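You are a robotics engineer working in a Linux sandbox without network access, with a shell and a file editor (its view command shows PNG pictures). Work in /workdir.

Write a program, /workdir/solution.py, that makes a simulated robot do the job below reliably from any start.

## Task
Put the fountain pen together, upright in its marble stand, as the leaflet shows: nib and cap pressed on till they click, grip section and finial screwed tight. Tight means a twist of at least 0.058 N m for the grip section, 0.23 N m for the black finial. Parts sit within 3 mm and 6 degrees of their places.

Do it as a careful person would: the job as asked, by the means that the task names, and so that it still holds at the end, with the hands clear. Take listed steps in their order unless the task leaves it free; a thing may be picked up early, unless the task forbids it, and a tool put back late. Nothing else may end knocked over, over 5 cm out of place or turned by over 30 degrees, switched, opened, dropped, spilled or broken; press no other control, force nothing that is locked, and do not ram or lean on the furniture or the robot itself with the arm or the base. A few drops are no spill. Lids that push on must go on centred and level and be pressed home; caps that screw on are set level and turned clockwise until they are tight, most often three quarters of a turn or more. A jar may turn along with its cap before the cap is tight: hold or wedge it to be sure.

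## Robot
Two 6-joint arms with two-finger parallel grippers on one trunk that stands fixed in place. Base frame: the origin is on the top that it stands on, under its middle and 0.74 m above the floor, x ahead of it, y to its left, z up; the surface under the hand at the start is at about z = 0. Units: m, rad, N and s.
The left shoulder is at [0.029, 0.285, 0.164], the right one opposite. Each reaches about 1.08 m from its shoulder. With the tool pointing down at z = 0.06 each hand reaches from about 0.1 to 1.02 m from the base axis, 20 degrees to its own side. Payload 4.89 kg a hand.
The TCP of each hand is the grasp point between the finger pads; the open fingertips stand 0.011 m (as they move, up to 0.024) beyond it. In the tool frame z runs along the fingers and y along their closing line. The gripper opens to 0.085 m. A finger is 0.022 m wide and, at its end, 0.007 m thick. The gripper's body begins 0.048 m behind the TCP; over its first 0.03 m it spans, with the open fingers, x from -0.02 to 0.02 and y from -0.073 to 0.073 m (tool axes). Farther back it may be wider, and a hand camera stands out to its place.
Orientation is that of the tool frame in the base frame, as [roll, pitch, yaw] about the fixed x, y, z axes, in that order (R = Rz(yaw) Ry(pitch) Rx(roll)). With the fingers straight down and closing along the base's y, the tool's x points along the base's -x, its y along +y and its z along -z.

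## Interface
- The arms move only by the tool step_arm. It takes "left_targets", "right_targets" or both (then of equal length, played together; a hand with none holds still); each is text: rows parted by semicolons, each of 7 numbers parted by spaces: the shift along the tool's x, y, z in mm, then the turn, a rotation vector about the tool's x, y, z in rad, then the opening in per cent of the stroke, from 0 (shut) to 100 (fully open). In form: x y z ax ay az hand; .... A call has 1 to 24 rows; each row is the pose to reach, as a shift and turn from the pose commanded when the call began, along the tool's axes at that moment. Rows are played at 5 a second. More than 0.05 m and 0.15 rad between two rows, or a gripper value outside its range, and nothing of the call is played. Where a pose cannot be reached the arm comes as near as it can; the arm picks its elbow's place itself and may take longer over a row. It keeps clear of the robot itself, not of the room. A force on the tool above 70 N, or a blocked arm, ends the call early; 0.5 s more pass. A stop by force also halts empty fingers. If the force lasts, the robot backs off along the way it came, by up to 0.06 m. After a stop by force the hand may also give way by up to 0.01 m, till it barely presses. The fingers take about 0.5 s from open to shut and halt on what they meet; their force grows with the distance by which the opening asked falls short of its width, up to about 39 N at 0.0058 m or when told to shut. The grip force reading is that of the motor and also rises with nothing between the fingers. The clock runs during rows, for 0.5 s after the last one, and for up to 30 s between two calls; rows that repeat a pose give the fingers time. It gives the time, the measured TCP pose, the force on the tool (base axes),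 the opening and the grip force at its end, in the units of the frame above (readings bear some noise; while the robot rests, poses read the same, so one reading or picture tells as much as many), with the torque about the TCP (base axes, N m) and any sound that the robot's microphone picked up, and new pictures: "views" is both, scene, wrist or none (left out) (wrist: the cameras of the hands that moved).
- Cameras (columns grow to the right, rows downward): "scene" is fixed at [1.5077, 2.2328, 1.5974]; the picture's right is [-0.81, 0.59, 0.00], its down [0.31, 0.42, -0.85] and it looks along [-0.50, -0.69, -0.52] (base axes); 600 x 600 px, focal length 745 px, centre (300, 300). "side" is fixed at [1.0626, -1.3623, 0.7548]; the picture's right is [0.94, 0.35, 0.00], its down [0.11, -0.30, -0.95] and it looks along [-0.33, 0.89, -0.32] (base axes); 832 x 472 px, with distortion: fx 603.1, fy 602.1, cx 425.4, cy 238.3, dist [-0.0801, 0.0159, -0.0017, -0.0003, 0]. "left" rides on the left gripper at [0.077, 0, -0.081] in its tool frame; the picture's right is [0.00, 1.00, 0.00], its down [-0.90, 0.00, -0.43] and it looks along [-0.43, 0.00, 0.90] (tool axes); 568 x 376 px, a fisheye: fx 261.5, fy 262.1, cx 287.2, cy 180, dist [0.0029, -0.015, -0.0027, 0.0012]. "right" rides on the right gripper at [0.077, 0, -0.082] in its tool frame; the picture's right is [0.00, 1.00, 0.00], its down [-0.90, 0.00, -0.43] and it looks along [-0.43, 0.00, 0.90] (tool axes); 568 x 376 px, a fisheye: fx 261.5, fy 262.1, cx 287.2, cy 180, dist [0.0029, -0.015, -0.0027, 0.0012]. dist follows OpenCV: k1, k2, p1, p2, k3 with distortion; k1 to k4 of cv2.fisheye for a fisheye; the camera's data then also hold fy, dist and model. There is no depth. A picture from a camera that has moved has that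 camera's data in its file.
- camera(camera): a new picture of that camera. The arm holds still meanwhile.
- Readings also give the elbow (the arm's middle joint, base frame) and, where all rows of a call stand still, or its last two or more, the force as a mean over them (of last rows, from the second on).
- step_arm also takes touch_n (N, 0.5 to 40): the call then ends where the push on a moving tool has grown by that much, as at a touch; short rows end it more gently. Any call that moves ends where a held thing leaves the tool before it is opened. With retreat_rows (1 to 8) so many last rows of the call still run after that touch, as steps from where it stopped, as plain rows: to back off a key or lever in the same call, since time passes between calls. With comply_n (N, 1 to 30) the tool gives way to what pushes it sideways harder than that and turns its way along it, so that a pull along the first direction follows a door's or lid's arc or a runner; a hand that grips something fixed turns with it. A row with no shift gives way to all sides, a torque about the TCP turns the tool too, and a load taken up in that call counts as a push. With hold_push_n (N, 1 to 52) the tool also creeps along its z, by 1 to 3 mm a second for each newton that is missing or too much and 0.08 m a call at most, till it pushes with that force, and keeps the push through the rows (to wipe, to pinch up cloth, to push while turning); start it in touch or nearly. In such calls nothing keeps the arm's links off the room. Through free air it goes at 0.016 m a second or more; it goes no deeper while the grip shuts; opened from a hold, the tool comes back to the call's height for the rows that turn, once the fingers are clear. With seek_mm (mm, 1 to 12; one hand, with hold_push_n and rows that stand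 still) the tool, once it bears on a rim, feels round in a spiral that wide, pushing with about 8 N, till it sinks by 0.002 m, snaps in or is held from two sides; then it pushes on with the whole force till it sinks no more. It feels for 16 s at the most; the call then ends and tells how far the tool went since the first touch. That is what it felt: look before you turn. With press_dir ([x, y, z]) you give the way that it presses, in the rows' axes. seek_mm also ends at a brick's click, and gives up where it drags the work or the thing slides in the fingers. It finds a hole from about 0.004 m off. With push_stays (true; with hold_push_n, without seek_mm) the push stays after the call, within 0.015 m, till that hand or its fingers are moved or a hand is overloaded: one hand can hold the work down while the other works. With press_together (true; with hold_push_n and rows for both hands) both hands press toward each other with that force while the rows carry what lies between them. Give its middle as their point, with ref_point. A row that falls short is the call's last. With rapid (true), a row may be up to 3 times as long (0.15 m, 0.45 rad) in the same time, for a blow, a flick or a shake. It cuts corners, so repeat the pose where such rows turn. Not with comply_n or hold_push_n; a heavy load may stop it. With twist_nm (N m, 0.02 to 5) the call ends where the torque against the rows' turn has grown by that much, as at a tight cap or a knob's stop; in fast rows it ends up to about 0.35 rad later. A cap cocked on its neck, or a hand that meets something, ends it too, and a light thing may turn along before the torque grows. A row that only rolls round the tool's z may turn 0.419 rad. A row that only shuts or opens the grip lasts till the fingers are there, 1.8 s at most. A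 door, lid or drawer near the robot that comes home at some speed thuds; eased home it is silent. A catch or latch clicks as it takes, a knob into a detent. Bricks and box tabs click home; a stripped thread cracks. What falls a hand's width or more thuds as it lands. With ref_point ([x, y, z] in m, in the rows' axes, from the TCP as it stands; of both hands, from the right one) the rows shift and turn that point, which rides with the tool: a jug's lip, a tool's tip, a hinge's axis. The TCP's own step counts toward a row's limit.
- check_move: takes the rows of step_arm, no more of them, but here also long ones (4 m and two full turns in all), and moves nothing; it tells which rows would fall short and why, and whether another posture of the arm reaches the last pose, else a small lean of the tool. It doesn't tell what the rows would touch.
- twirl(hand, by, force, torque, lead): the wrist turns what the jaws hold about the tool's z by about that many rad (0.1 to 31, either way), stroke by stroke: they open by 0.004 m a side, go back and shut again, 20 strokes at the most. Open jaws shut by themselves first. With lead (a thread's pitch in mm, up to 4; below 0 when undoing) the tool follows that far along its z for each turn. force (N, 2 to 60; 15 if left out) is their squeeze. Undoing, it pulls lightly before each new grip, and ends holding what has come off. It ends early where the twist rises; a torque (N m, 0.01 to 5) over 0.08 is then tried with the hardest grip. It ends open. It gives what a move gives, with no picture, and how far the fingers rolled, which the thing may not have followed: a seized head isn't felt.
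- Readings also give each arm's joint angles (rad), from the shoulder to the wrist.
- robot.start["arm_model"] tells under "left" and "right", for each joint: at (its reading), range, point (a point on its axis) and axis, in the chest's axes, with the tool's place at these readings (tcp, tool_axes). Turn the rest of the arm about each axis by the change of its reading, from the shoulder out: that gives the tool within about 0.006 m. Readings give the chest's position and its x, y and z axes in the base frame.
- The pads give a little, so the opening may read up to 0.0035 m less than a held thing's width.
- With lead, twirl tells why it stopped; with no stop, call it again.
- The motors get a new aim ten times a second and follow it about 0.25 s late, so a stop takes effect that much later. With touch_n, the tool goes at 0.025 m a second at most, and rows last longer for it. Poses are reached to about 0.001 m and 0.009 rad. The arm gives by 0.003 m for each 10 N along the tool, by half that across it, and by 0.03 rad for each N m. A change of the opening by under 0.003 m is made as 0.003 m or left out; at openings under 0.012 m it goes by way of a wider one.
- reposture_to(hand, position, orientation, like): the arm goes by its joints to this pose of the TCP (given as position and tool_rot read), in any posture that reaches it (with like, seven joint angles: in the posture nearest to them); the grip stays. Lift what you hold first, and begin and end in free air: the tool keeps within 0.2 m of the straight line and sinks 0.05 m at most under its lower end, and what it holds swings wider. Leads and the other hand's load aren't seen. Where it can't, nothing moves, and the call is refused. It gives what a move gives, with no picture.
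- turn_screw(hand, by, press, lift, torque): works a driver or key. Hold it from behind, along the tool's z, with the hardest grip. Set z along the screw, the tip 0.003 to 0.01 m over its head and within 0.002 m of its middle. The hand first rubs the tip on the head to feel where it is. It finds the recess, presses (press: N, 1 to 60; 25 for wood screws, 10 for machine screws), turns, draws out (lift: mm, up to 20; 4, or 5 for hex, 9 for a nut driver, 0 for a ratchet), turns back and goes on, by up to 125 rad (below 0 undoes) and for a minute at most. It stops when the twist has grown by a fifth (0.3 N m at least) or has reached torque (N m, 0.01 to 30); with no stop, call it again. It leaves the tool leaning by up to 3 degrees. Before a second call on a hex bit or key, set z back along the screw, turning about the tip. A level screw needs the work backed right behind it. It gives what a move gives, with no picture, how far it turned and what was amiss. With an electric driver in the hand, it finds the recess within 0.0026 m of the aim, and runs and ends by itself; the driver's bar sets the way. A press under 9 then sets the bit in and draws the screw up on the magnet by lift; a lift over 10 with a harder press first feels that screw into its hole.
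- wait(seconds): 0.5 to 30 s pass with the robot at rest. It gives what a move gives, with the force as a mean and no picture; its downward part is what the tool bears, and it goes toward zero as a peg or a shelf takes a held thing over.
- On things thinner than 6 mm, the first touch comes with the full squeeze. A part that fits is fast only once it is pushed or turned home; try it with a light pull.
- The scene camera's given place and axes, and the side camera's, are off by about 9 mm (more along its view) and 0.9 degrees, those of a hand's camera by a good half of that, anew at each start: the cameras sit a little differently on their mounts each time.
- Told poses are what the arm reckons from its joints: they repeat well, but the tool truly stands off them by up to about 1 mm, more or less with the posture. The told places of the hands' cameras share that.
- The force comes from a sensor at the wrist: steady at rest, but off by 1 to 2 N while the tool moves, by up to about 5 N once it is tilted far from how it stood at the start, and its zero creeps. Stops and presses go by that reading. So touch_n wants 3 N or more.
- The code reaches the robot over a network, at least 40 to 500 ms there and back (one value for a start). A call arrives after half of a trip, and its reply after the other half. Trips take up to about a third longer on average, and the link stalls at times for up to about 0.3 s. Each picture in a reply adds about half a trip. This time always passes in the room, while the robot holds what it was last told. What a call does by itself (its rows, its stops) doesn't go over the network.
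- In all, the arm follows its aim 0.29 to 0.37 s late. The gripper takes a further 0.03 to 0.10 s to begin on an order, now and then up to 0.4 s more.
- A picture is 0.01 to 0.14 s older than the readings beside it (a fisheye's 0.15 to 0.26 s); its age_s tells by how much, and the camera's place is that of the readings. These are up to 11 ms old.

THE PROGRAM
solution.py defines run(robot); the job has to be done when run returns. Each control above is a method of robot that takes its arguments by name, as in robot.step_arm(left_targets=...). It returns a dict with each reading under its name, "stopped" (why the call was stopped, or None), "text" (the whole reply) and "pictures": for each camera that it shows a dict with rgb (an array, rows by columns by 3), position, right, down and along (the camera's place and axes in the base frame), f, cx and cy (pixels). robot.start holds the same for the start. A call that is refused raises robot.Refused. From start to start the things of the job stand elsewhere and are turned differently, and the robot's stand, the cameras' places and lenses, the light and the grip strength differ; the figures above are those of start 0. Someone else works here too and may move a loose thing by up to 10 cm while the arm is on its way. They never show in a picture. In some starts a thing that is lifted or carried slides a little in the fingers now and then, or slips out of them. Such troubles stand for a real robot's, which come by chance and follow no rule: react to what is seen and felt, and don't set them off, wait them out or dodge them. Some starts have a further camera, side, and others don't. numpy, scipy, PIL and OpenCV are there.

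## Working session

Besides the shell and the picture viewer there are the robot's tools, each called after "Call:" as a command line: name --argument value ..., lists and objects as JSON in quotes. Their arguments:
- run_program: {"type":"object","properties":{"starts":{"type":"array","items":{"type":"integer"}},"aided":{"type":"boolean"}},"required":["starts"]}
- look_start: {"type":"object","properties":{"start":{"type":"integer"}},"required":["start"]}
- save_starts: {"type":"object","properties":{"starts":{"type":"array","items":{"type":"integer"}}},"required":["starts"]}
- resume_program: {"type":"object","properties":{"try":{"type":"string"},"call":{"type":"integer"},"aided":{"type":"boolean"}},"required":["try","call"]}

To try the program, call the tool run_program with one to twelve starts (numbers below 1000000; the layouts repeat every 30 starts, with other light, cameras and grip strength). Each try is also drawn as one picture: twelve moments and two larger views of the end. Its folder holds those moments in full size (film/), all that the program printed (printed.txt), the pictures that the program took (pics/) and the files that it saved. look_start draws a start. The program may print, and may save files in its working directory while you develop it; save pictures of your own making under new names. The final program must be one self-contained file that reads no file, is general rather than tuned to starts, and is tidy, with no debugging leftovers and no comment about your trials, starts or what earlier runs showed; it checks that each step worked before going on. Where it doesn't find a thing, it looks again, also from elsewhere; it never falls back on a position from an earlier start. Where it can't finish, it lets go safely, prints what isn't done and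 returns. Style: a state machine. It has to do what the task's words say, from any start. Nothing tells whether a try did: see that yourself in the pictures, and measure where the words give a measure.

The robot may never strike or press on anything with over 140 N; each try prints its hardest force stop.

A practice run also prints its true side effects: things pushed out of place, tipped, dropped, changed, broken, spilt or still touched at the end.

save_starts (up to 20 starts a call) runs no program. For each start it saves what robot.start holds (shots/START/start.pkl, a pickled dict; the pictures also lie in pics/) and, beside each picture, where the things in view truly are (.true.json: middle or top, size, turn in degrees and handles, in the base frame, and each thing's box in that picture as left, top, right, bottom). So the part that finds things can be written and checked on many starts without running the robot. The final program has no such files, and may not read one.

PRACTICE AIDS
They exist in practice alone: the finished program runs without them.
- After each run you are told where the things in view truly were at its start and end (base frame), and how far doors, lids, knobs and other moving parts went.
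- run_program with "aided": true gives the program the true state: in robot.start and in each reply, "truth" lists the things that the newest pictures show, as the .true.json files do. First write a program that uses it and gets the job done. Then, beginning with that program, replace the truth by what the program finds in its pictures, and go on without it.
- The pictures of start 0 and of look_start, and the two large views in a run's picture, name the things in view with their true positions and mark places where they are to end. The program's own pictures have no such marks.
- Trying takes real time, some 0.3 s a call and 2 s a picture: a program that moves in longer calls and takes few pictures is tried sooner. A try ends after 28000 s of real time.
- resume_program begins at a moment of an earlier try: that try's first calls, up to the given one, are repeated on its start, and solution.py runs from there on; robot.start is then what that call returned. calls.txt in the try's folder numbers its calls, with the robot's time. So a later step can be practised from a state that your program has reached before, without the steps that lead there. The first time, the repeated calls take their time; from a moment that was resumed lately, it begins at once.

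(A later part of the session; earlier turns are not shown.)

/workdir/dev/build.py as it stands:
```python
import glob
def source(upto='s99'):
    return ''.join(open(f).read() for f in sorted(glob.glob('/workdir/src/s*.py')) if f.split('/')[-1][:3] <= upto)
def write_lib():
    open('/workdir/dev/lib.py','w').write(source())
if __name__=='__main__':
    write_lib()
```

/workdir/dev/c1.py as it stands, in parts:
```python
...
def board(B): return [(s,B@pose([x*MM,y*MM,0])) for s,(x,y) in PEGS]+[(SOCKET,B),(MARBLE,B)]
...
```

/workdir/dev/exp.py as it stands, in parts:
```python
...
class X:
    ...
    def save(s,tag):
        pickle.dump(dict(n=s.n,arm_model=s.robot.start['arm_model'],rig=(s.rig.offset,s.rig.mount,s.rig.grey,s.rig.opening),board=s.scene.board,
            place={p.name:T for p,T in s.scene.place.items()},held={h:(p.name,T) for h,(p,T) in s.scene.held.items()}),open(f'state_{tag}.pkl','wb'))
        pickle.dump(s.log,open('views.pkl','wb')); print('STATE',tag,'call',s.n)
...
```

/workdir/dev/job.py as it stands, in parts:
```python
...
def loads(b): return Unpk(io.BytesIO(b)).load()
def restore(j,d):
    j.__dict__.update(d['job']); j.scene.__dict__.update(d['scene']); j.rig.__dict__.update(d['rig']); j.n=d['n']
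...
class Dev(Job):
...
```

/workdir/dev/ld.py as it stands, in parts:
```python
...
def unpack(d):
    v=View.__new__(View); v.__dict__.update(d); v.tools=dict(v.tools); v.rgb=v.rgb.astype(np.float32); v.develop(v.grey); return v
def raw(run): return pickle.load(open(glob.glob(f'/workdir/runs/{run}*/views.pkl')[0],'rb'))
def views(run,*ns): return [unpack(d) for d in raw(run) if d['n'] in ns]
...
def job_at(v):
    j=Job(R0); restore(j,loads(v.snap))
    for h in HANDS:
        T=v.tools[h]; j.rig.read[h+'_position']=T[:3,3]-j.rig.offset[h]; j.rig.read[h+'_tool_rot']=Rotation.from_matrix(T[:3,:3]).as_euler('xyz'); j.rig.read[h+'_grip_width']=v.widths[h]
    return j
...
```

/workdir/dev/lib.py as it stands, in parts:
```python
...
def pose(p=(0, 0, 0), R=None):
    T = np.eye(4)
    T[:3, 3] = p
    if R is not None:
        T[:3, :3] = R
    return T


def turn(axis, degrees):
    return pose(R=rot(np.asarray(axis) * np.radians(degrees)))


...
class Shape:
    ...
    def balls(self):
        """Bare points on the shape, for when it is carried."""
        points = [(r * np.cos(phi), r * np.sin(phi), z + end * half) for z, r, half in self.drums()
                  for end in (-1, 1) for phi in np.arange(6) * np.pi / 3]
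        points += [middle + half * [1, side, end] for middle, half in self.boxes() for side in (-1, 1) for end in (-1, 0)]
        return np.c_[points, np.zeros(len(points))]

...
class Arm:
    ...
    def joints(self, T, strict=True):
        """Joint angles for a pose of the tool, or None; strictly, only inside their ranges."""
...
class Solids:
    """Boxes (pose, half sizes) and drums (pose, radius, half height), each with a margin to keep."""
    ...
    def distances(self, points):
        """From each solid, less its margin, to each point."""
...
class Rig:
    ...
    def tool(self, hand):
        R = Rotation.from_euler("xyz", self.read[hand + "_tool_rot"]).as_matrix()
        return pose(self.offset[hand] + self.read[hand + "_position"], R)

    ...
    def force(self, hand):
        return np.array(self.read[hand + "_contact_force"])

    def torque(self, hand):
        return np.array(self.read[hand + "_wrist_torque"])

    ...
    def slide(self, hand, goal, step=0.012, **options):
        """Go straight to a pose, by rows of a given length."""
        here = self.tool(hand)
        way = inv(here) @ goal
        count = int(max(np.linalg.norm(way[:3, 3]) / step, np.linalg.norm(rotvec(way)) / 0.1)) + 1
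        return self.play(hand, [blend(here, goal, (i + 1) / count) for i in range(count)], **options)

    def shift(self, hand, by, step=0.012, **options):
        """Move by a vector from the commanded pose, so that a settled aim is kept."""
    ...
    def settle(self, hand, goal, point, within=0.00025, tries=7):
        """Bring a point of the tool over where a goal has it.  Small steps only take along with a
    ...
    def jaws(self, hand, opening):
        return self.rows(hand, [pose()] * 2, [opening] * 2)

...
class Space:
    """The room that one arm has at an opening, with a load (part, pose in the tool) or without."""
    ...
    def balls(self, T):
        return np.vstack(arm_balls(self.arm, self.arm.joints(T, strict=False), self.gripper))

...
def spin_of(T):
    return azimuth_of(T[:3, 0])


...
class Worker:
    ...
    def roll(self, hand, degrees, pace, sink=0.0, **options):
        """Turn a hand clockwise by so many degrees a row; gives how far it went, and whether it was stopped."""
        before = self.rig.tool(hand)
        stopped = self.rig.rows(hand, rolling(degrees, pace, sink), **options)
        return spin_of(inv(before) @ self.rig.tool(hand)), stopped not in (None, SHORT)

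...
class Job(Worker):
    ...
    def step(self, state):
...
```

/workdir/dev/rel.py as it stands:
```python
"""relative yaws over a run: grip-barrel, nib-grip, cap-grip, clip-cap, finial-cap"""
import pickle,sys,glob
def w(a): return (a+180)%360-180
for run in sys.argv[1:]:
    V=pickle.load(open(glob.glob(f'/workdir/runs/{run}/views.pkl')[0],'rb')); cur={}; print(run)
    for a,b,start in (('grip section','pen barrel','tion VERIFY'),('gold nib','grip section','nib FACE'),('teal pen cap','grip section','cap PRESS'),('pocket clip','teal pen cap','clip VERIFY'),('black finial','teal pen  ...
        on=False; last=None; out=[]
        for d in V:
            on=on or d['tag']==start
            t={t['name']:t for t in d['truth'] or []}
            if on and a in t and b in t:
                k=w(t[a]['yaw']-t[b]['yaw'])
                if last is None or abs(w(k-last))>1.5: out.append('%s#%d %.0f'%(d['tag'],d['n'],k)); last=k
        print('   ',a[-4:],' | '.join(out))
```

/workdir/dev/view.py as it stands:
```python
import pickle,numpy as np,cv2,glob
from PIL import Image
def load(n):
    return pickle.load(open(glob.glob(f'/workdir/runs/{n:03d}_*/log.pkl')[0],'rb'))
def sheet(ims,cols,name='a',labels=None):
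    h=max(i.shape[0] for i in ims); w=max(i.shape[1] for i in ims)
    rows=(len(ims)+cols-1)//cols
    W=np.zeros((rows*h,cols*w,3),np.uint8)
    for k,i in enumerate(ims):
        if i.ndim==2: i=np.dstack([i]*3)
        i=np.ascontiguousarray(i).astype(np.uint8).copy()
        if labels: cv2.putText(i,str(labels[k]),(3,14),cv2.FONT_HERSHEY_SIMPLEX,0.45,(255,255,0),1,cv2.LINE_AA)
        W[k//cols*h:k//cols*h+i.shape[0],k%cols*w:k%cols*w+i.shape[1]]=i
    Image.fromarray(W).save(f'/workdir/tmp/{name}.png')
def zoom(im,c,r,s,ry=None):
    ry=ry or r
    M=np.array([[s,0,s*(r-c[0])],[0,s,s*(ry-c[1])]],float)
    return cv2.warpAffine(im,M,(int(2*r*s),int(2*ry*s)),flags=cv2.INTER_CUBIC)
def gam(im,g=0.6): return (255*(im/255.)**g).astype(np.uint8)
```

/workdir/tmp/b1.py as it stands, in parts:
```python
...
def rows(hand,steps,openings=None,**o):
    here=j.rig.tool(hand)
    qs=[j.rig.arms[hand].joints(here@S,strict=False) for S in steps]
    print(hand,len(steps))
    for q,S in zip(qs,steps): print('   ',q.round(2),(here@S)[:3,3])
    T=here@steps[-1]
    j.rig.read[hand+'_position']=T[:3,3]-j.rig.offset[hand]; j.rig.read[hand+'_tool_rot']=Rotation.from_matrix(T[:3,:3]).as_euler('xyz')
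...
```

```bash
cd /workdir; echo 0 > tmp/count; cat > solution.py <<'E'
exec(open('/workdir/dev/job.py').read())
def run(robot):
    D=pickle.load(open('/workdir/runs/032_start11/states.pkl','rb'))
    for k,v in D['start'].items(): robot.start.setdefault(k,v)
    n=int(open('/workdir/tmp/count').read()); open('/workdir/tmp/count','w').write(str(n+1))
    rig=Rig(robot); h='left'; rig.opening[h]=0
    def yaws():
        t={t['name']:t for t in robot.camera(camera='right')['truth']}
        return np.array([t[n]['yaw'] for n in('pen barrel','teal pen cap','pocket clip','black finial')]),t['black finial']['tilt'],t['black finial']['foot_top_z'][0],t['black finial']['centre']
    R=rig.tool(h)[:3,:3]
    xy,z=[(None,0.2115),((0.4550,-0.1007),0.2079),((0.4563,-0.1022),0.2079),((0.4553,-0.0993),0.2079)][n]
    if xy: rig.slide(h,pose([*xy,0.2145],R)); rig.settle(h,pose([*xy,0.2135],R),np.zeros(3),tries=4)
    a=yaws(); p=rig.tool(h)[:3,3]; f0=rig.force(h); t0=rig.torque(h)
    st=rig.shift(h,(z-p[2])*EZ,0.002,touch_n=8)
    b=yaws(); q=rig.tool(h)[:3,3]; f=rig.force(h)-f0; t=rig.torque(h)-t0
    rig.jaws(h,0.027); rig.shift(h,0.03*EZ); c=yaws()
    print(n,p*1e3,'->',q*1e3,st,'F',f,'T',t,'tilt',a[1],b[1],c[1],'kick',b[0]-a[0],'open',c[0]-b[0],a[3],b[2],c[2],rig.heard)
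E
```

```text
(no output)
```

Call:
resume_program --try "032_start11" --call 466 --aided true

```text
start 11: the program ran to its end; ended at 1016 s after 6 calls; force stops 0; side effects: none; picture: runs/038_start11/film.png
truly, at the start (base frame, m): pen barrel middle [0.545, -0.22, 0.053], turned 90.0 degrees; ink cartridge middle [0.545, -0.3, 0.05], turned 90.0 degrees; gold band middle [0.445, -0.22, 0.024], turned 90.0 degrees; pocket clip middle [0.537, -0.118, 0.018], turned -72.0 degrees; grip section middle [0.611, -0.074, 0.016], turned 42.0 degrees; gold nib middle [0.362, -0.244, 0.014], turned 42.0 degrees; teal pen cap middle [0.531, 0.204, 0.019], turned 57.0 degrees; black finial middle [0.48, 0.191, 0.018], turned -113.0 degrees; marble pen stand middle [0.455, -0.1, 0.035], turned 90.0 degrees; fountain pen leaflet middle [0.189, -0.1, 0.133], turned 90.0 degrees; fountain pen board middle [0.465, -0.1, 0.03], turned 90.0 degrees
truly, at the end (base frame, m): pen barrel middle [0.455, -0.1, 0.075], turned 135.0 degrees; gold band middle [0.454, -0.1, 0.104], turned 136.0 degrees; pocket clip middle [0.457, -0.099, 0.154], turned 100.0 degrees; teal pen cap middle [0.455, -0.1, 0.145], turned -147.0 degrees; black finial middle [0.455, -0.1, 0.191], turned -76.0 degrees; marble pen stand middle [0.455, -0.1, 0.035], turned 90.0 degrees; fountain pen board middle [0.465, -0.1, 0.03], turned 90.0 degrees; fountain pen leaflet middle [0.189, -0.098, 0.133], turned 90.0 degrees
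0 [457.3 -99.8 212.7] -> [457.4 -99.7 211.5] None F [-0.3 -0.1 -0.5] T [ 0.01 -0.05 -0.01] tilt 2 2 0 kick [0. 0. 0. 0.] open [-1.  0.  9. 17.] [0.456, -0.099, 0.195] 0.184 0.182
```

Call:
resume_program --try "032_start11" --call 466 --aided true

```text
start 11: the program ran to its end; ended at 1021 s after 11 calls; force stops 0; side effects: none; picture: runs/039_start11/film.png
truly, at the start (base frame, m): pen barrel middle [0.545, -0.22, 0.053], turned 90.0 degrees; ink cartridge middle [0.545, -0.3, 0.05], turned 90.0 degrees; gold band middle [0.445, -0.22, 0.024], turned 90.0 degrees; pocket clip middle [0.537, -0.118, 0.018], turned -72.0 degrees; grip section middle [0.611, -0.074, 0.016], turned 42.0 degrees; gold nib middle [0.362, -0.244, 0.014], turned 42.0 degrees; teal pen cap middle [0.531, 0.204, 0.019], turned 57.0 degrees; black finial middle [0.48, 0.191, 0.018], turned -113.0 degrees; marble pen stand middle [0.455, -0.1, 0.035], turned 90.0 degrees; fountain pen leaflet middle [0.189, -0.1, 0.133], turned 90.0 degrees; fountain pen board middle [0.465, -0.1, 0.03], turned 90.0 degrees
truly, at the end (base frame, m): pen barrel middle [0.455, -0.1, 0.075], turned 134.0 degrees; gold band middle [0.454, -0.1, 0.104], turned 136.0 degrees; pocket clip middle [0.457, -0.099, 0.154], turned 91.0 degrees; teal pen cap middle [0.455, -0.1, 0.145], turned -148.0 degrees; black finial middle [0.455, -0.1, 0.191], turned -92.0 degrees; marble pen stand middle [0.455, -0.1, 0.035], turned 90.0 degrees; fountain pen board middle [0.465, -0.1, 0.03], turned 90.0 degrees; fountain pen leaflet middle [0.189, -0.098, 0.133], turned 90.0 degrees
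1 [ 455.7 -100.5  215.6] -> [ 455.1 -101.   208.9] None F [0.3 0.3 2. ] T [-0.08  0.01  0.  ] tilt 2 1 0 kick [-2. -1.  0.  1.] open [0. 0. 0. 0.] [0.455, -0.1, 0.198] 0.182 0.182
```

Call:
resume_program --try "032_start11" --call 466 --aided true

```text
start 11: the program ran to its end; ended at 1019 s after 9 calls; force stops 0; side effects: none; picture: runs/040_start11/film.png
truly, at the start (base frame, m): pen barrel middle [0.545, -0.22, 0.053], turned 90.0 degrees; ink cartridge middle [0.545, -0.3, 0.05], turned 90.0 degrees; gold band middle [0.445, -0.22, 0.024], turned 90.0 degrees; pocket clip middle [0.537, -0.118, 0.018], turned -72.0 degrees; grip section middle [0.611, -0.074, 0.016], turned 42.0 degrees; gold nib middle [0.362, -0.244, 0.014], turned 42.0 degrees; teal pen cap middle [0.531, 0.204, 0.019], turned 57.0 degrees; black finial middle [0.48, 0.191, 0.018], turned -113.0 degrees; marble pen stand middle [0.455, -0.1, 0.035], turned 90.0 degrees; fountain pen leaflet middle [0.189, -0.1, 0.133], turned 90.0 degrees; fountain pen board middle [0.465, -0.1, 0.03], turned 90.0 degrees
truly, at the end (base frame, m): pen barrel middle [0.455, -0.1, 0.075], turned 136.0 degrees; gold band middle [0.454, -0.1, 0.104], turned 138.0 degrees; pocket clip middle [0.456, -0.101, 0.154], turned 86.0 degrees; teal pen cap middle [0.455, -0.1, 0.145], turned -146.0 degrees; black finial middle [0.455, -0.1, 0.191], turned -92.0 degrees; marble pen stand middle [0.455, -0.1, 0.035], turned 90.0 degrees; fountain pen board middle [0.465, -0.1, 0.03], turned 90.0 degrees; fountain pen leaflet middle [0.189, -0.098, 0.133], turned 90.0 degrees
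2 [ 456.4 -102.2  215.5] -> [ 456.9 -102.6  208.8] None F [-0.7  1.4  2.3] T [-0.12 -0.13 -0.02] tilt 2 1 0 kick [ 0.  1. -5.  0.] open [0. 0. 0. 1.] [0.455, -0.102, 0.198] 0.182 0.182
```

Call:
resume_program --try "032_start11" --call 466 --aided true

```text
start 11: the program ran to its end; ended at 1021 s after 11 calls; force stops 0; side effects: none; picture: runs/041_start11/film.png
truly, at the start (base frame, m): pen barrel middle [0.545, -0.22, 0.053], turned 90.0 degrees; ink cartridge middle [0.545, -0.3, 0.05], turned 90.0 degrees; gold band middle [0.445, -0.22, 0.024], turned 90.0 degrees; pocket clip middle [0.537, -0.118, 0.018], turned -72.0 degrees; grip section middle [0.611, -0.074, 0.016], turned 42.0 degrees; gold nib middle [0.362, -0.244, 0.014], turned 42.0 degrees; teal pen cap middle [0.531, 0.204, 0.019], turned 57.0 degrees; black finial middle [0.48, 0.191, 0.018], turned -113.0 degrees; marble pen stand middle [0.455, -0.1, 0.035], turned 90.0 degrees; fountain pen leaflet middle [0.189, -0.1, 0.133], turned 90.0 degrees; fountain pen board middle [0.465, -0.1, 0.03], turned 90.0 degrees
truly, at the end (base frame, m): pen barrel middle [0.455, -0.1, 0.075], turned 134.0 degrees; gold band middle [0.455, -0.1, 0.104], turned 136.0 degrees; pocket clip middle [0.457, -0.099, 0.154], turned 102.0 degrees; teal pen cap middle [0.455, -0.1, 0.145], turned -148.0 degrees; black finial middle [0.456, -0.1, 0.191], turned -92.0 degrees; marble pen stand middle [0.455, -0.1, 0.035], turned 90.0 degrees; fountain pen board middle [0.465, -0.1, 0.03], turned 90.0 degrees; fountain pen leaflet middle [0.189, -0.098, 0.133], turned 90.0 degrees
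3 [455.4 -99.6 216. ] -> [454.6 -99.5 208.9] None F [-1.4 -0.2  3.7] T [-0.11 -0.06  0.01] tilt 2 1 0 kick [-2. -1. 11.  1.] open [0. 0. 0. 0.] [0.454, -0.099, 0.198] 0.182 0.182
```

```bash
cd /workdir; echo 0 > tmp/count; sed -i 's/xy,z=\[.*\]\[n\]/xy,z=[((0.4578,-0.0994),0.2122),((0.4548,-0.0995),0.2122),((0.4545,-0.1020),0.2128),((0.4577,-0.1020),0.2118)][n]/; s/0.2145\],R)); rig.settle(h,pose(\[\*xy,0.2135\]/0.2165],R)); rig.settle(h,pose([*xy,0.215]/' solution.py; grep -n "xy" solution.py | cut -c1-200
```

```text
11:    xy,z=[((0.4578,-0.0994),0.2122),((0.4548,-0.0995),0.2122),((0.4545,-0.1020),0.2128),((0.4577,-0.1020),0.2118)][n]
12:    if xy: rig.slide(h,pose([*xy,0.2165],R)); rig.settle(h,pose([*xy,0.215],R),np.zeros(3),tries=4)
```

Call:
resume_program --try "032_start11" --call 466 --aided true

```text
start 11: the program ran to its end; ended at 1021 s after 11 calls; force stops 0; side effects: none; picture: runs/042_start11/film.png
truly, at the start (base frame, m): pen barrel middle [0.545, -0.22, 0.053], turned 90.0 degrees; ink cartridge middle [0.545, -0.3, 0.05], turned 90.0 degrees; gold band middle [0.445, -0.22, 0.024], turned 90.0 degrees; pocket clip middle [0.537, -0.118, 0.018], turned -72.0 degrees; grip section middle [0.611, -0.074, 0.016], turned 42.0 degrees; gold nib middle [0.362, -0.244, 0.014], turned 42.0 degrees; teal pen cap middle [0.531, 0.204, 0.019], turned 57.0 degrees; black finial middle [0.48, 0.191, 0.018], turned -113.0 degrees; marble pen stand middle [0.455, -0.1, 0.035], turned 90.0 degrees; fountain pen leaflet middle [0.189, -0.1, 0.133], turned 90.0 degrees; fountain pen board middle [0.465, -0.1, 0.03], turned 90.0 degrees
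truly, at the end (base frame, m): pen barrel middle [0.455, -0.1, 0.075], turned 136.0 degrees; gold band middle [0.455, -0.1, 0.104], turned 137.0 degrees; pocket clip middle [0.458, -0.1, 0.154], turned 91.0 degrees; teal pen cap middle [0.455, -0.1, 0.145], turned -147.0 degrees; black finial middle [0.455, -0.1, 0.191], turned -90.0 degrees; marble pen stand middle [0.455, -0.1, 0.035], turned 90.0 degrees; fountain pen board middle [0.465, -0.1, 0.03], turned 90.0 degrees; fountain pen leaflet middle [0.189, -0.098, 0.133], turned 90.0 degrees
0 [457.2 -99.6 216.6] -> [457.4 -99.7 212. ] None F [0.1 0.3 0.4] T [-0.03  0.01 -0.01] tilt 2 2 0 kick [0. 0. 0. 0.] open [0. 0. 0. 3.] [0.456, -0.099, 0.199] 0.185 0.182
```

Call:
resume_program --try "032_start11" --call 466 --aided true

```text
start 11: the program ran to its end; ended at 1018 s after 8 calls; force stops 0; side effects: none; picture: runs/043_start11/film.png
truly, at the start (base frame, m): pen barrel middle [0.545, -0.22, 0.053], turned 90.0 degrees; ink cartridge middle [0.545, -0.3, 0.05], turned 90.0 degrees; gold band middle [0.445, -0.22, 0.024], turned 90.0 degrees; pocket clip middle [0.537, -0.118, 0.018], turned -72.0 degrees; grip section middle [0.611, -0.074, 0.016], turned 42.0 degrees; gold nib middle [0.362, -0.244, 0.014], turned 42.0 degrees; teal pen cap middle [0.531, 0.204, 0.019], turned 57.0 degrees; black finial middle [0.48, 0.191, 0.018], turned -113.0 degrees; marble pen stand middle [0.455, -0.1, 0.035], turned 90.0 degrees; fountain pen leaflet middle [0.189, -0.1, 0.133], turned 90.0 degrees; fountain pen board middle [0.465, -0.1, 0.03], turned 90.0 degrees
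truly, at the end (base frame, m): pen barrel middle [0.455, -0.1, 0.075], turned 135.0 degrees; gold band middle [0.454, -0.1, 0.104], turned 136.0 degrees; pocket clip middle [0.457, -0.1, 0.154], turned 93.0 degrees; teal pen cap middle [0.455, -0.1, 0.145], turned -148.0 degrees; black finial middle [0.455, -0.1, 0.191], turned -92.0 degrees; marble pen stand middle [0.455, -0.1, 0.035], turned 90.0 degrees; fountain pen board middle [0.465, -0.1, 0.03], turned 90.0 degrees; fountain pen leaflet middle [0.189, -0.098, 0.133], turned 90.0 degrees
1 [454.9 -99.6 214.5] -> [454.8 -99.5 212.6] None F [ 0.1 -0.2  0.1] T [0.04 0.02 0.03] tilt 2 2 0 kick [0. 0. 0. 0.] open [-1. -1.  2.  1.] [0.454, -0.099, 0.197] 0.185 0.182
```

Call:
resume_program --try "032_start11" --call 466 --aided true

```text
start 11: the program ran to its end; ended at 1021 s after 11 calls; force stops 0; side effects: none; picture: runs/044_start11/film.png
truly, at the start (base frame, m): pen barrel middle [0.545, -0.22, 0.053], turned 90.0 degrees; ink cartridge middle [0.545, -0.3, 0.05], turned 90.0 degrees; gold band middle [0.445, -0.22, 0.024], turned 90.0 degrees; pocket clip middle [0.537, -0.118, 0.018], turned -72.0 degrees; grip section middle [0.611, -0.074, 0.016], turned 42.0 degrees; gold nib middle [0.362, -0.244, 0.014], turned 42.0 degrees; teal pen cap middle [0.531, 0.204, 0.019], turned 57.0 degrees; black finial middle [0.48, 0.191, 0.018], turned -113.0 degrees; marble pen stand middle [0.455, -0.1, 0.035], turned 90.0 degrees; fountain pen leaflet middle [0.189, -0.1, 0.133], turned 90.0 degrees; fountain pen board middle [0.465, -0.1, 0.03], turned 90.0 degrees
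truly, at the end (base frame, m): pen barrel middle [0.455, -0.1, 0.075], turned 136.0 degrees; gold band middle [0.455, -0.1, 0.104], turned 137.0 degrees; pocket clip middle [0.457, -0.1, 0.154], turned 91.0 degrees; teal pen cap middle [0.455, -0.1, 0.145], turned -147.0 degrees; black finial middle [0.452, -0.103, 0.191], turned -103.0 degrees; marble pen stand middle [0.455, -0.1, 0.035], turned 90.0 degrees; fountain pen board middle [0.465, -0.1, 0.03], turned 90.0 degrees; fountain pen leaflet middle [0.189, -0.098, 0.133], turned 90.0 degrees
2 [ 455. -102.  217.] -> [ 454.9 -102.1  212.9] None F [-0.4 -0.1  0.6] T [ 0.05 -0.04  0.  ] tilt 2 2 11 kick [0. 0. 0. 0.] open [  0.   0.   0. -10.] [0.454, -0.102, 0.199] 0.186 0.18
```

Call:
resume_program --try "032_start11" --call 466 --aided true

```text
start 11: the program ran to its end; ended at 1021 s after 11 calls; force stops 0; side effects: none; picture: runs/045_start11/film.png
truly, at the start (base frame, m): pen barrel middle [0.545, -0.22, 0.053], turned 90.0 degrees; ink cartridge middle [0.545, -0.3, 0.05], turned 90.0 degrees; gold band middle [0.445, -0.22, 0.024], turned 90.0 degrees; pocket clip middle [0.537, -0.118, 0.018], turned -72.0 degrees; grip section middle [0.611, -0.074, 0.016], turned 42.0 degrees; gold nib middle [0.362, -0.244, 0.014], turned 42.0 degrees; teal pen cap middle [0.531, 0.204, 0.019], turned 57.0 degrees; black finial middle [0.48, 0.191, 0.018], turned -113.0 degrees; marble pen stand middle [0.455, -0.1, 0.035], turned 90.0 degrees; fountain pen leaflet middle [0.189, -0.1, 0.133], turned 90.0 degrees; fountain pen board middle [0.465, -0.1, 0.03], turned 90.0 degrees
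truly, at the end (base frame, m): pen barrel middle [0.455, -0.1, 0.075], turned 136.0 degrees; gold band middle [0.455, -0.1, 0.104], turned 137.0 degrees; pocket clip middle [0.457, -0.1, 0.154], turned 91.0 degrees; teal pen cap middle [0.455, -0.1, 0.145], turned -147.0 degrees; black finial middle [0.512, -0.185, 0.018], turned -155.0 degrees; marble pen stand middle [0.455, -0.1, 0.035], turned 90.0 degrees; fountain pen board middle [0.465, -0.1, 0.03], turned 90.0 degrees; fountain pen leaflet middle [0.189, -0.098, 0.133], turned 90.0 degrees
3 [ 458.4 -102.4  216.8] -> [ 458.6 -102.7  212.7] None F [-0.2  0.2  1.4] T [-0.03 -0.05  0.  ] tilt 2 2 90 kick [0. 0. 0. 0.] open [  0.   0.   0. -62.] [0.457, -0.102, 0.199] 0.186 0.005 thud
```

```bash
cd /workdir; cat > solution.py <<'E'
exec(open('/workdir/dev/job.py').read())
def run(robot):
    D=pickle.load(open('/workdir/runs/032_start6/states.pkl','rb'))
    for k,v in D['start'].items(): robot.start.setdefault(k,v)
    j=Dev(robot); state,d=loads([b for t,n,b in D['states'] if n==531][0]); restore(j,d)
    rig=j.rig; h=j.hand; T0=rig.tool(h)
    def show():
        t={t['name']:t for t in robot.camera(camera=OTHER[h])['truth']}
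        if 'black finial' not in t: t.update({t['name']:t for t in robot.camera(camera=h)['truth']})
        return '%.0f:%.2f/%.0f/%.0f'%(spin_of(inv(T0)@rig.tool(h)),rig.torque(h)[2],(t['black finial']['yaw']-t['teal pen cap']['yaw']+180)%360-180,t['teal pen cap']['yaw'])
    print('start',show())
    print(j.roll(h,60,2.6,PITCH/6,twist_nm=0.33),show())
    def regrip(): rig.jaws(h,0.027); rig.jaws(h,0)
    regrip(); print('regrip',show())
    for step,n in((4,11),(-4,14),(4,16)):
        out=[]
        for i in range(n):
            rig.rows(h,[turn(EZ,step)]); out.append(show())
        print(' '.join(out)); regrip()
E
```

```text
(no output)
```

Call:
resume_program --try "032_start6" --call 531 --aided true

```text
start 6: the program ran to its end; ended at 1169 s after 94 calls; force stops 0; side effects: fp cap is still touched; fp finial is still touched; picture: runs/046_start6/film.png
truly, at the start (base frame, m): pen barrel middle [0.595, -0.07, 0.053], turned 90.0 degrees; ink cartridge middle [0.595, -0.15, 0.05], turned 90.0 degrees; gold band middle [0.495, -0.07, 0.024], turned 90.0 degrees; pocket clip middle [0.448, 0.184, 0.018], turned -130.0 degrees; grip section middle [0.592, 0.107, 0.016], turned 58.0 degrees; gold nib middle [0.538, 0.339, 0.014], turned -41.0 degrees; teal pen cap middle [0.61, 0.221, 0.019], turned 76.0 degrees; black finial middle [0.636, 0.048, 0.018], turned 139.0 degrees; marble pen stand middle [0.505, 0.05, 0.035], turned 90.0 degrees; fountain pen board middle [0.515, 0.05, 0.03], turned 90.0 degrees; fountain pen leaflet middle [0.239, 0.05, 0.133], turned 90.0 degrees
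truly, at the end (base frame, m): pen barrel middle [0.506, 0.05, 0.075], turned -163.0 degrees; ink cartridge middle [0.506, 0.05, 0.084], turned -157.0 degrees; gold band middle [0.506, 0.05, 0.104], turned -160.0 degrees; pocket clip middle [0.507, 0.05, 0.154], turned 84.0 degrees; grip section middle [0.506, 0.05, 0.121], turned 55.0 degrees; gold nib middle [0.506, 0.05, 0.146], turned 73.0 degrees; teal pen cap middle [0.506, 0.05, 0.145], turned -36.0 degrees; black finial middle [0.506, 0.05, 0.185], turned 120.0 degrees; marble pen stand middle [0.506, 0.05, 0.035], turned 90.0 degrees; fountain pen board middle [0.515, 0.05, 0.03], turned 90.0 degrees; fountain pen leaflet middle [0.239, 0.05, 0.133], turned 90.0 degrees; stamp carousel board middle [0.5, 0.05, -0.239], turned 90.0 degrees; green peg stamp middle [0.6, 0.19, -0.211], turned 90.0 degrees; purple peg stamp middle [0.6, 0.265, -0.211], turned 90.0 degrees
start -0:0.04/-158/-24
(np.float64(42.85688327717311), True) 43:-0.20/168/-33
regrip 42:0.07/168/-33
46:0.31/165/-34 50:0.35/162/-35 54:0.35/160/-35 58:0.31/160/-35 62:0.28/160/-35 66:0.25/160/-35 70:0.19/160/-35 74:0.23/160/-35 78:0.30/159/-35 82:0.36/160/-36 86:0.38/156/-36
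83:-0.22/156/-35 79:-0.29/157/-35 75:-0.31/159/-35 71:-0.26/162/-35 67:-0.28/166/-35 63:-0.28/169/-35 59:-0.24/173/-35 55:-0.24/177/-35 51:-0.20/-179/-35 47:-0.17/-176/-35 43:-0.16/-171/-35 39:-0.16/-167/-35 35:-0.12/-163/-35 31:-0.09/-159/-35
34:0.13/-162/-36 38:0.13/-166/-36 42:0.17/-170/-36 46:0.19/-173/-36 50:0.21/-176/-36 54:0.22/-179/-36 58:0.26/178/-36 62:0.25/175/-36 66:0.29/172/-36 70:0.31/169/-36 74:0.34/166/-36 78:0.31/163/-36 82:0.33/160/-36 86:0.39/157/-37 90:0.37/157/-37 94:0.29/157/-37
```

```bash
cd /workdir; grep -h -B1 -A2 "tion TIGHTEN" runs/032_start{1,6,7,11,16,29}/log.txt | cut -c1-130; N=$(grep "tion TIGHTEN" runs/032_start6/log.txt | sed 's/.*#\([0-9]*\).*/\1/'); sed -i "s/n==531/n==$N/; s/black finial/grip section/g; s/teal pen cap/pen barrel/g; s/twist_nm=0.33/twist_nm=0.16/; s/((4,11),(-4,14),(4,16))/((-3,13),(3,26))/" solution.py; echo $N
```

```text
  #205 stopped in row 6 (right hand): the torque grew by the amount  F[0.2, -0.2, -0.2] T[0.13, 0.08, -0.1] w15.2
tion TIGHTEN #206 t405 r977
  #207 stopped in row 6 (right hand): the torque grew by the amount  F[-0.5, -0.3, 0.7] T[-0.02, 0.05, -0.03] w15.2
tion NEXT #212 t416 r1009
--
  #208 stopped in row 6 (left hand): the torque grew by the amount   F[1.6, -1.0, -0.2] T[0.07, 0.34, -0.09] w15.1
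tion TIGHTEN #209 t428 r1002
  #210 stopped in row 3 (left hand): the torque grew by the amount   F[0.9, -0.8, -0.1] T[0.14, 0.18, -0.15] w15.1
tion NEXT #215 t437 r1027
--
  #194 stopped in row 6 (left hand): the torque grew by the amount   F[-1.0, -0.1, 0.7] T[0.13, -0.17, -0.11] w15.5
tion TIGHTEN #195 t434 r1005
  #196 stopped in row 6 (left hand): the torque grew by the amount   F[-0.5, -0.7, 0.5] T[0.05, -0.04, -0.17] w15.1
tion NEXT #201 t446 r1039
--
  #225 stopped in row 6 (right hand): the torque grew by the amount  F[0.7, 0.2, 0.6] T[0.01, 0.06, -0.07] w15.2
tion TIGHTEN #226 t495 r1145
  #227 stopped in row 6 (right hand): the torque grew by the amount  F[0.2, 0.0, 0.6] T[0.0, 0.0, -0.15] w15.2
tion NEXT #232 t506 r1179
--
  #213 stopped in row 6 (left hand): the torque grew by the amount   F[-0.6, -0.6, 1.8] T[0.07, 0.05, -0.13] w15.2
tion TIGHTEN #214 t445 r1013
  #215 stopped in row 10 (left hand): the torque grew by the amount  F[0.6, -0.3, 0.6] T[0.1, 0.05, -0.16] w15.2
tion NEXT #220 t458 r1053
--
  #215 stopped in row 6 (left hand): the torque grew by the amount   F[-1.0, -0.5, -0.4] T[0.08, -0.11, -0.1] w15.2
tion TIGHTEN #216 t449 r1052
  #217 stopped in row 9 (left hand): the torque grew by the amount   F[-0.5, 0.5, -0.3] T[-0.18, 0.01, -0.19] w15.2
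tion NEXT #222 t461 r1088
209
```

Call:
resume_program --try "032_start6" --call 209 --aided true

```text
start 6: the program ran to its end; ended at 478 s after 88 calls; force stops 0; side effects: fp barrel is still touched; fp section is still touched; picture: runs/047_start6/film.png
truly, at the start (base frame, m): pen barrel middle [0.595, -0.07, 0.053], turned 90.0 degrees; ink cartridge middle [0.595, -0.15, 0.05], turned 90.0 degrees; gold band middle [0.495, -0.07, 0.024], turned 90.0 degrees; pocket clip middle [0.448, 0.184, 0.018], turned -130.0 degrees; grip section middle [0.592, 0.107, 0.016], turned 58.0 degrees; gold nib middle [0.538, 0.339, 0.014], turned -41.0 degrees; teal pen cap middle [0.61, 0.221, 0.019], turned 76.0 degrees; black finial middle [0.636, 0.048, 0.018], turned 139.0 degrees; marble pen stand middle [0.505, 0.05, 0.035], turned 90.0 degrees; fountain pen board middle [0.515, 0.05, 0.03], turned 90.0 degrees; fountain pen leaflet middle [0.239, 0.05, 0.133], turned 90.0 degrees
truly, at the end (base frame, m): pen barrel middle [0.505, 0.05, 0.075], turned 91.0 degrees; ink cartridge middle [0.506, 0.049, 0.084], turned 92.0 degrees; gold band middle [0.505, 0.049, 0.104], turned 92.0 degrees; pocket clip middle [0.448, 0.184, 0.018], turned -130.0 degrees; grip section middle [0.505, 0.05, 0.121], turned -71.0 degrees; gold nib middle [0.538, 0.339, 0.014], turned -41.0 degrees; teal pen cap middle [0.61, 0.221, 0.019], turned 76.0 degrees; black finial middle [0.636, 0.048, 0.018], turned 139.0 degrees; marble pen stand middle [0.505, 0.05, 0.035], turned 90.0 degrees; fountain pen board middle [0.515, 0.05, 0.03], turned 90.0 degrees; fountain pen leaflet middle [0.239, 0.05, 0.133], turned 90.0 degrees; stamp carousel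 board middle [0.5, 0.05, -0.239], turned 90.0 degrees; green peg stamp middle [0.6, 0.19, -0.211], turned 90.0 degrees; purple peg stamp middle [0.6, 0.265, -0.211], turned 90.0 degrees; orange peg stamp middle [0.6, 0.34, -0.211], turned 90.0 degrees
start 0:-0.01/-138/91
(np.float64(4.353902298489666), True) 4:-0.15/-142/91
regrip 4:0.08/-142/91
1:-0.11/-140/91 -2:-0.11/-137/91 -5:-0.09/-134/91 -8:-0.05/-131/91 -11:0.00/-128/91 -14:-0.02/-126/91 -17:-0.01/-123/91 -20:-0.01/-120/91 -23:-0.03/-117/91 -26:-0.02/-114/91 -29:-0.02/-111/91 -32:-0.02/-108/91 -35:-0.03/-105/91
-32:0.00/-108/91 -29:-0.01/-111/91 -26:0.00/-114/91 -23:0.00/-117/91 -20:0.00/-120/91 -17:0.00/-123/91 -14:0.02/-126/91 -11:0.03/-129/91 -8:0.08/-132/91 -5:0.08/-135/91 -2:0.11/-138/91 1:0.12/-141/91 4:0.12/-144/91 7:0.18/-147/91 10:0.15/-149/91 12:0.24/-152/91 16:0.19/-155/91 19:0.29/-158/91 21:0.27/-160/91 25:0.29/-161/90 28:0.26/-162/91 30:0.25/-162/91 34:0.22/-162/91 37:0.20/-162/91 40:0.16/-162/91 43:0.16/-162/91
```

```bash
cd /workdir
cat > dev/moved.py <<'E'
import pickle,sys,glob,numpy as np
for run in sys.argv[1:]:
    V=pickle.load(open(glob.glob(f'/workdir/runs/{run}/views.pkl')[0],'rb')); last={}; out=[]
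    for d in V:
        for t in d['truth'] or []:
            if t['name'] in('fountain pen leaflet','fountain pen board','marble pen stand'):
                k=(*t['centre'][:2],t['yaw'])
                if t['name'] in last and k!=last[t['name']][0]: out.append('%s #%d-%d %s %s'%(t['name'][-7:],last[t['name']][1],d['n'],d['tag'],k))
                last[t['name']]=k,d['n']
    print(run,' | '.join(out))
E
python dev/moved.py 032_start{1,6,7,11,13,16,19,29} 031_start22; cat dev/q3.py
```

```text
032_start1 n stand #187-215 nib FIND (0.506, -0.05, 90.0)
032_start6 
032_start7 n stand #178-203 nib FIND (0.456, 0.1, 90.0) | n stand #471-492 nial SCREW (0.455, 0.1, 90.0)
032_start11 leaflet #413-420 clip FACE (0.189, -0.098, 90.0)
032_start13 
032_start16 n stand #192-223 nib FIND (0.456, 0.1, 90.0) | n stand #232-241 nib ALIGN (0.455, 0.1, 90.0) | n stand #246-251 nib VERIFY (0.456, 0.1, 90.0)
032_start19 
032_start29 n stand #198-224 nib FIND (0.506, 0.1, 90.0)
031_start22 n stand #453-470 nial SCREW (0.456, 0.0, 90.0)
"""replay first ALIGN fits and VERIFY fits against truth"""
exec(open('/workdir/dev/ld.py').read())
import sys
def pairs(run):
    D=raw(run); seen=set()
    for a,b in zip(D,D[1:]):
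        if a['hand']=='left' and b['hand']=='right' and b['n']==a['n']+1 and a['tag']==b['tag'] and a['tag'].split()[-1] in('ALIGN','VERIFY') and a['tag'] not in seen:
            seen.add(a['tag']); yield a,b
def ev(run):
    out=[]
    for a,b in pairs(run):
        V=[unpack(a),unpack(b)]; j=job_at(V[-1]); sc=j.scene; part=j.part; held=part not in sc.pen
        t=tru(V[1],part) or tru(V[0],part)
        if t is None: continue
        rest=part.seat+(MM if part.pushes else part.thread)
        f=j.best_fit(V,j.hand,part,[sc.held[j.hand][1] if held else shifted(sc.pen[part],(rest-sc.pen[part][2,3])*EZ)],1)
        T=inv(f.stand)@f.tool@f.hold if held else f.pen[part]
        e=(apply(T,part.shape.middle)[2]+0.009-t['centre'][2])*1e3
        D=(part.middle(f.tool@f.hold)-part.middle(f.tool@sc.held[j.hand][1]))*1e3 if held else None
        out.append('%s%s %.1f%s'%(a['tag'][:4].strip(),'' if held else '*',e,'(%.1f,%.1f,%.1f)'%tuple(D) if held else '')+' %.2f'%f.support_of(part)[0])
        if not held and part is not FINIAL:
            sc.pen[part]=pose(part.seat*EZ)@turn(EZ,spin_of(f.pen[part])); nx=PARTS[PARTS.index(part)+1]; r=nx.seat+(MM if nx.pushes else nx.thread); sc.pen[nx]=pose(r*EZ)
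            f=j.best_fit(V,j.hand,nx,[sc.pen[nx]],1); out.append('ABSENT %s %.2f/%d dz%.0f'%(nx.name[-4:],*f.support_of(nx),(f.pen[nx][2,3]-r)*1e3))
    print(run[-7:],' | '.join(out),flush=True)
for r in sys.argv[1:]: ev(r)
```

```bash
cd /workdir; sed -n 413,421p runs/032_start11/calls.txt | tr '\n' ' '; cat > dev/dry.py <<'E'
"""dry replay of a state with a robot that follows exactly"""
exec(open('/workdir/dev/ld.py').read())
class Stop(Exception): pass
def dry(run,n,watch):
    D=pickle.load(open(f'/workdir/runs/{run}/states.pkl','rb'))
    v=unpack([d for d in raw(run) if d['n']<=n][-1]); j=job_at(v)
    state,d=loads([b for t,k,b in D['states'] if k==n][-1]); restore(j,d)
    def rows(hand,steps,openings=None,**o):
        here=j.rig.tool(hand); watch(j,hand,[here@S for S in steps]); T=here@steps[-1]
        j.rig.read[hand+'_position']=T[:3,3]-j.rig.offset[hand]; j.rig.read[hand+'_tool_rot']=Rotation.from_matrix(T[:3,:3]).as_euler('xyz')
        j.rig.read[hand+'_grip_width']=openings[-1] if openings else j.rig.opening[hand]
    def look(*a): raise Stop
    j.rig.rows,j.rig.look=rows,look
    try: j.step(state)
    except Stop: pass
    return j
E
cat > tmp/b2.py <<'E'
exec(open('/workdir/dev/dry.py').read())
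def watch(j,hand,Ts):
    T,half,m=SURROUNDINGS[1]; L=Solids([(j.scene.board@T,half,0.0)])
    sp=Space(j.rig,hand,None,0.085); out=[]
    for T in Ts:
        B=sp.balls(T); d=L.distances(B[:,:3])[0]-B[:,3]; out.append((d.min(),d.argmin(),j.rig.arms[hand].joints(T,False),B[d.argmin()]))
    print(hand,len(Ts),' '.join('%.0f/%d'%(d*1e3,i) for d,i,_,_ in out)); print('   ',*min(out,key=lambda o:o[0])[2:])
dry('032_start11',413,watch)
E
python tmp/b2.py
```

```text
413 884.9 s camera 414 892.5 s step_arm 415 893.4 s step_arm 416 898.6 s step_arm 417 900.3 s step_arm 418 918.8 s step_arm 419 920.2 s step_arm 420 920.3 s camera 421 920.5 s camera right 22 28/49 29/5 30/5 31/5 32/5 33/5 34/5 36/5 37/5 38/5 39/5 40/5 41/5 43/5 44/5 45/5 46/4 47/4 48/4 49/4 50/4 51/4
    [-0.1215 -0.2932  2.6486  2.8077  0.5006 -2.1218] [ 0.2117 -0.3034  0.2852  0.048 ]
right 1 51/4
    [-0.0158 -0.4195  1.4254  1.0059  1.5708 -0.0158] [ 0.0385 -0.2815  0.2169  0.054 ]
left 22 61/12 60/12 58/12 56/13 54/13 53/13 54/13 58/13 64/13 72/13 81/13 91/13 103/13 114/12 126/12 134/12 137/12 137/12 139/12 141/11 143/11 145/11
    [0.483  0.9703 0.4772 0.4087 1.0851 0.0321] [0.1652 0.2091 0.295  0.054 ]
left 5 147/11 149/11 151/11 153/11 153/11
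    [0.7146 0.4178 1.1351 1.553  1.5708 0.0475] [0.0287 0.2645 0.3406 0.054 ]
right 22 50/4 48/5 43/5 38/5 35/5 34/5 34/5 35/5 35/5 36/5 36/5 37/5 37/5 38/5 38/5 39/5 39/5 40/5 40/5 39/5 36/5 32/5
    [-0.1604 -0.4123  2.3748  2.23    0.9593 -1.1122] [ 0.0514 -0.2787  0.2348  0.054 ]
right 4 28/5 23/5 21/5 20/5
    [-0.2743 -0.449   2.6656  2.586   0.6142 -1.1284] [ 0.065  -0.278   0.2336  0.054 ]
```

```bash
cd /workdir; python - <<'E'
from PIL import Image
import glob
print(sorted(glob.glob('runs/032_start11/film/*'))[:20])
a=Image.open('start0/pics/000_side.png'); print(a.size)
b=Image.open('shots/11/pics/000_scene.png') if glob.glob('shots/11/pics/000_scene.png') else None
s=Image.open('shots/0/pics/000_side.png').crop((220,110,520,340)).resize((750,575),Image.LANCZOS)
c=b.crop((220,200,450,400)).resize((575,500),Image.LANCZOS)
W=Image.new('RGB',(1325,575)); W.paste(s,(0,0)); W.paste(c,(750,0)); W.save('tmp/a.png')
E
```

```text
['runs/032_start11/film/00_0s.png', 'runs/032_start11/film/01_41s.png', 'runs/032_start11/film/02_92s.png', 'runs/032_start11/film/03_139s.png', 'runs/032_start11/film/04_212s.png', 'runs/032_start11/film/05_305s.png', 'runs/032_start11/film/06_385s.png', 'runs/032_start11/film/07_531s.png', 'runs/032_start11/film/08_740s.png', 'runs/032_start11/film/09_968s.png', 'runs/032_start11/film/10_1080s.png', 'runs/032_start11/film/11_1222s.png']
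(832, 472)
```

View /workdir/tmp/a.png

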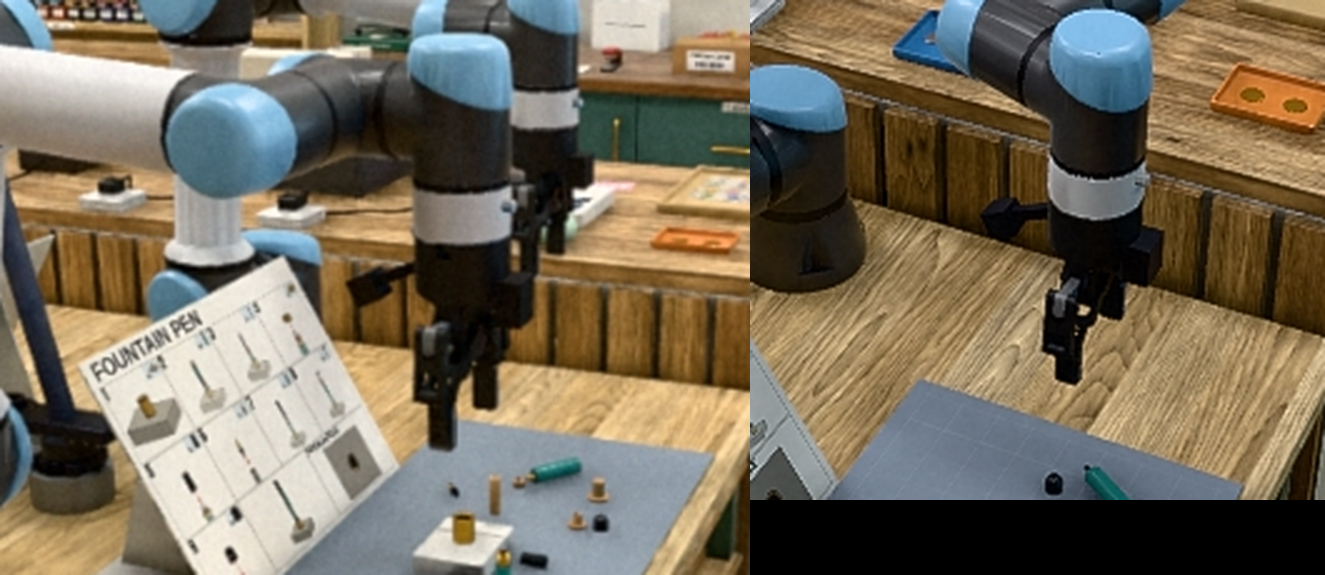

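```bash
cd /workdir; cat > tmp/b3.py <<'E'
import pickle,glob,json,numpy as np,cv2
from PIL import Image
tiles=[]
for s in sorted(glob.glob('shots/*/start.pkl'),key=lambda f:int(f.split('/')[1])):
    d=pickle.load(open(s,'rb')); p=d['pictures'].get('side')
    if p is None: continue
    n=s.split('/')[1]; tr=json.load(open(f'shots/{n}/pics/000_side.true.json')); tr=tr if isinstance(tr,list) else tr.get('things',tr)
    L=[t for t in tr if 'leaflet' in t['name']]
    if not L: continue
    c=np.array(L[0]['centre']); sx=c[0]+0.266; sy=c[1]
    R=np.array([p['right'],p['down'],p['along']]); K=np.array([[p['f'],0,p['cx']],[0,p.get('fy',p['f']),p['cy']],[0,0,1]])
    def pr(P): return cv2.projectPoints((np.array(P,float)-p['position'])@R.T,np.zeros(3),np.zeros(3),K,np.array(p['dist'],float))[0][:,0]
    m=pr([c])[0]; print(n,np.round(p['position'],2),round(sx,3),sy)
    if len(tiles)>=4 or int(n) not in (0,4,11,13,21,25,7,9,16): continue
    x0,y0=int(m[0]-110),int(m[1]-80); im=np.array(Image.fromarray(np.asarray(p['rgb'],np.uint8)).crop((x0,y0,x0+200,y0+190)).resize((600,570),Image.LANCZOS))
    def line(a,b,col): 
        q=(pr([a,b])-[x0,y0])*3; cv2.line(im,tuple(q[0].astype(int)),tuple(q[1].astype(int)),col,1,cv2.LINE_AA)
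    line([sx-0.168,sy-0.21,0],[sx-0.321,sy-0.21,0.265],(255,0,0)); line([sx-0.3625,sy-0.21,0],[sx-0.3625,sy+0.21,0],(0,255,0))
    for y in(-0.2,-0.1,0): line([sx-0.3625,sy+y,0],[sx-0.3625,sy+y,0.03],(0,255,0))
    tiles.append(im)
Image.fromarray(np.hstack(tiles[:2])).save('tmp/a.png')
E
python tmp/b3.py
```

```text
0 [ 1.06 -1.36  0.75] 0.505 0.0
1 [1.03 1.47 0.52] 0.505 -0.05
3 [1.25 1.71 0.62] 0.455 -0.05
4 [ 1.24 -0.75  0.45] 0.505 0.05
5 [ 0.76 -0.75  0.65] 0.455 -0.1
6 [ 1.12 -0.82  0.47] 0.505 0.05
7 [ 1.35 -0.67  0.47] 0.455 0.1
8 [ 1.15 -0.75  0.51] 0.505 0.1
10 [1.05 1.53 0.51] 0.455 0.05
11 [ 1.15 -0.91  0.48] 0.455 -0.1
17 [1.24 1.63 0.73] 0.455 -0.1
19 [ 0.77 -0.81  0.62] 0.455 -0.1
20 [ 0.72 -0.8   0.66] 0.455 -0.1
22 [ 0.97 -0.47  0.62] 0.455 0.0
24 [ 1.28 -1.25  0.53] 0.505 0.0
25 [1.11 1.47 0.42] 0.455 0.05
26 [ 1.76 -1.34  0.9 ] 0.455 0.05
27 [ 1.02 -0.52  0.49] 0.455 -0.05
28 [ 0.83 -0.62  0.58] 0.455 -0.05
```

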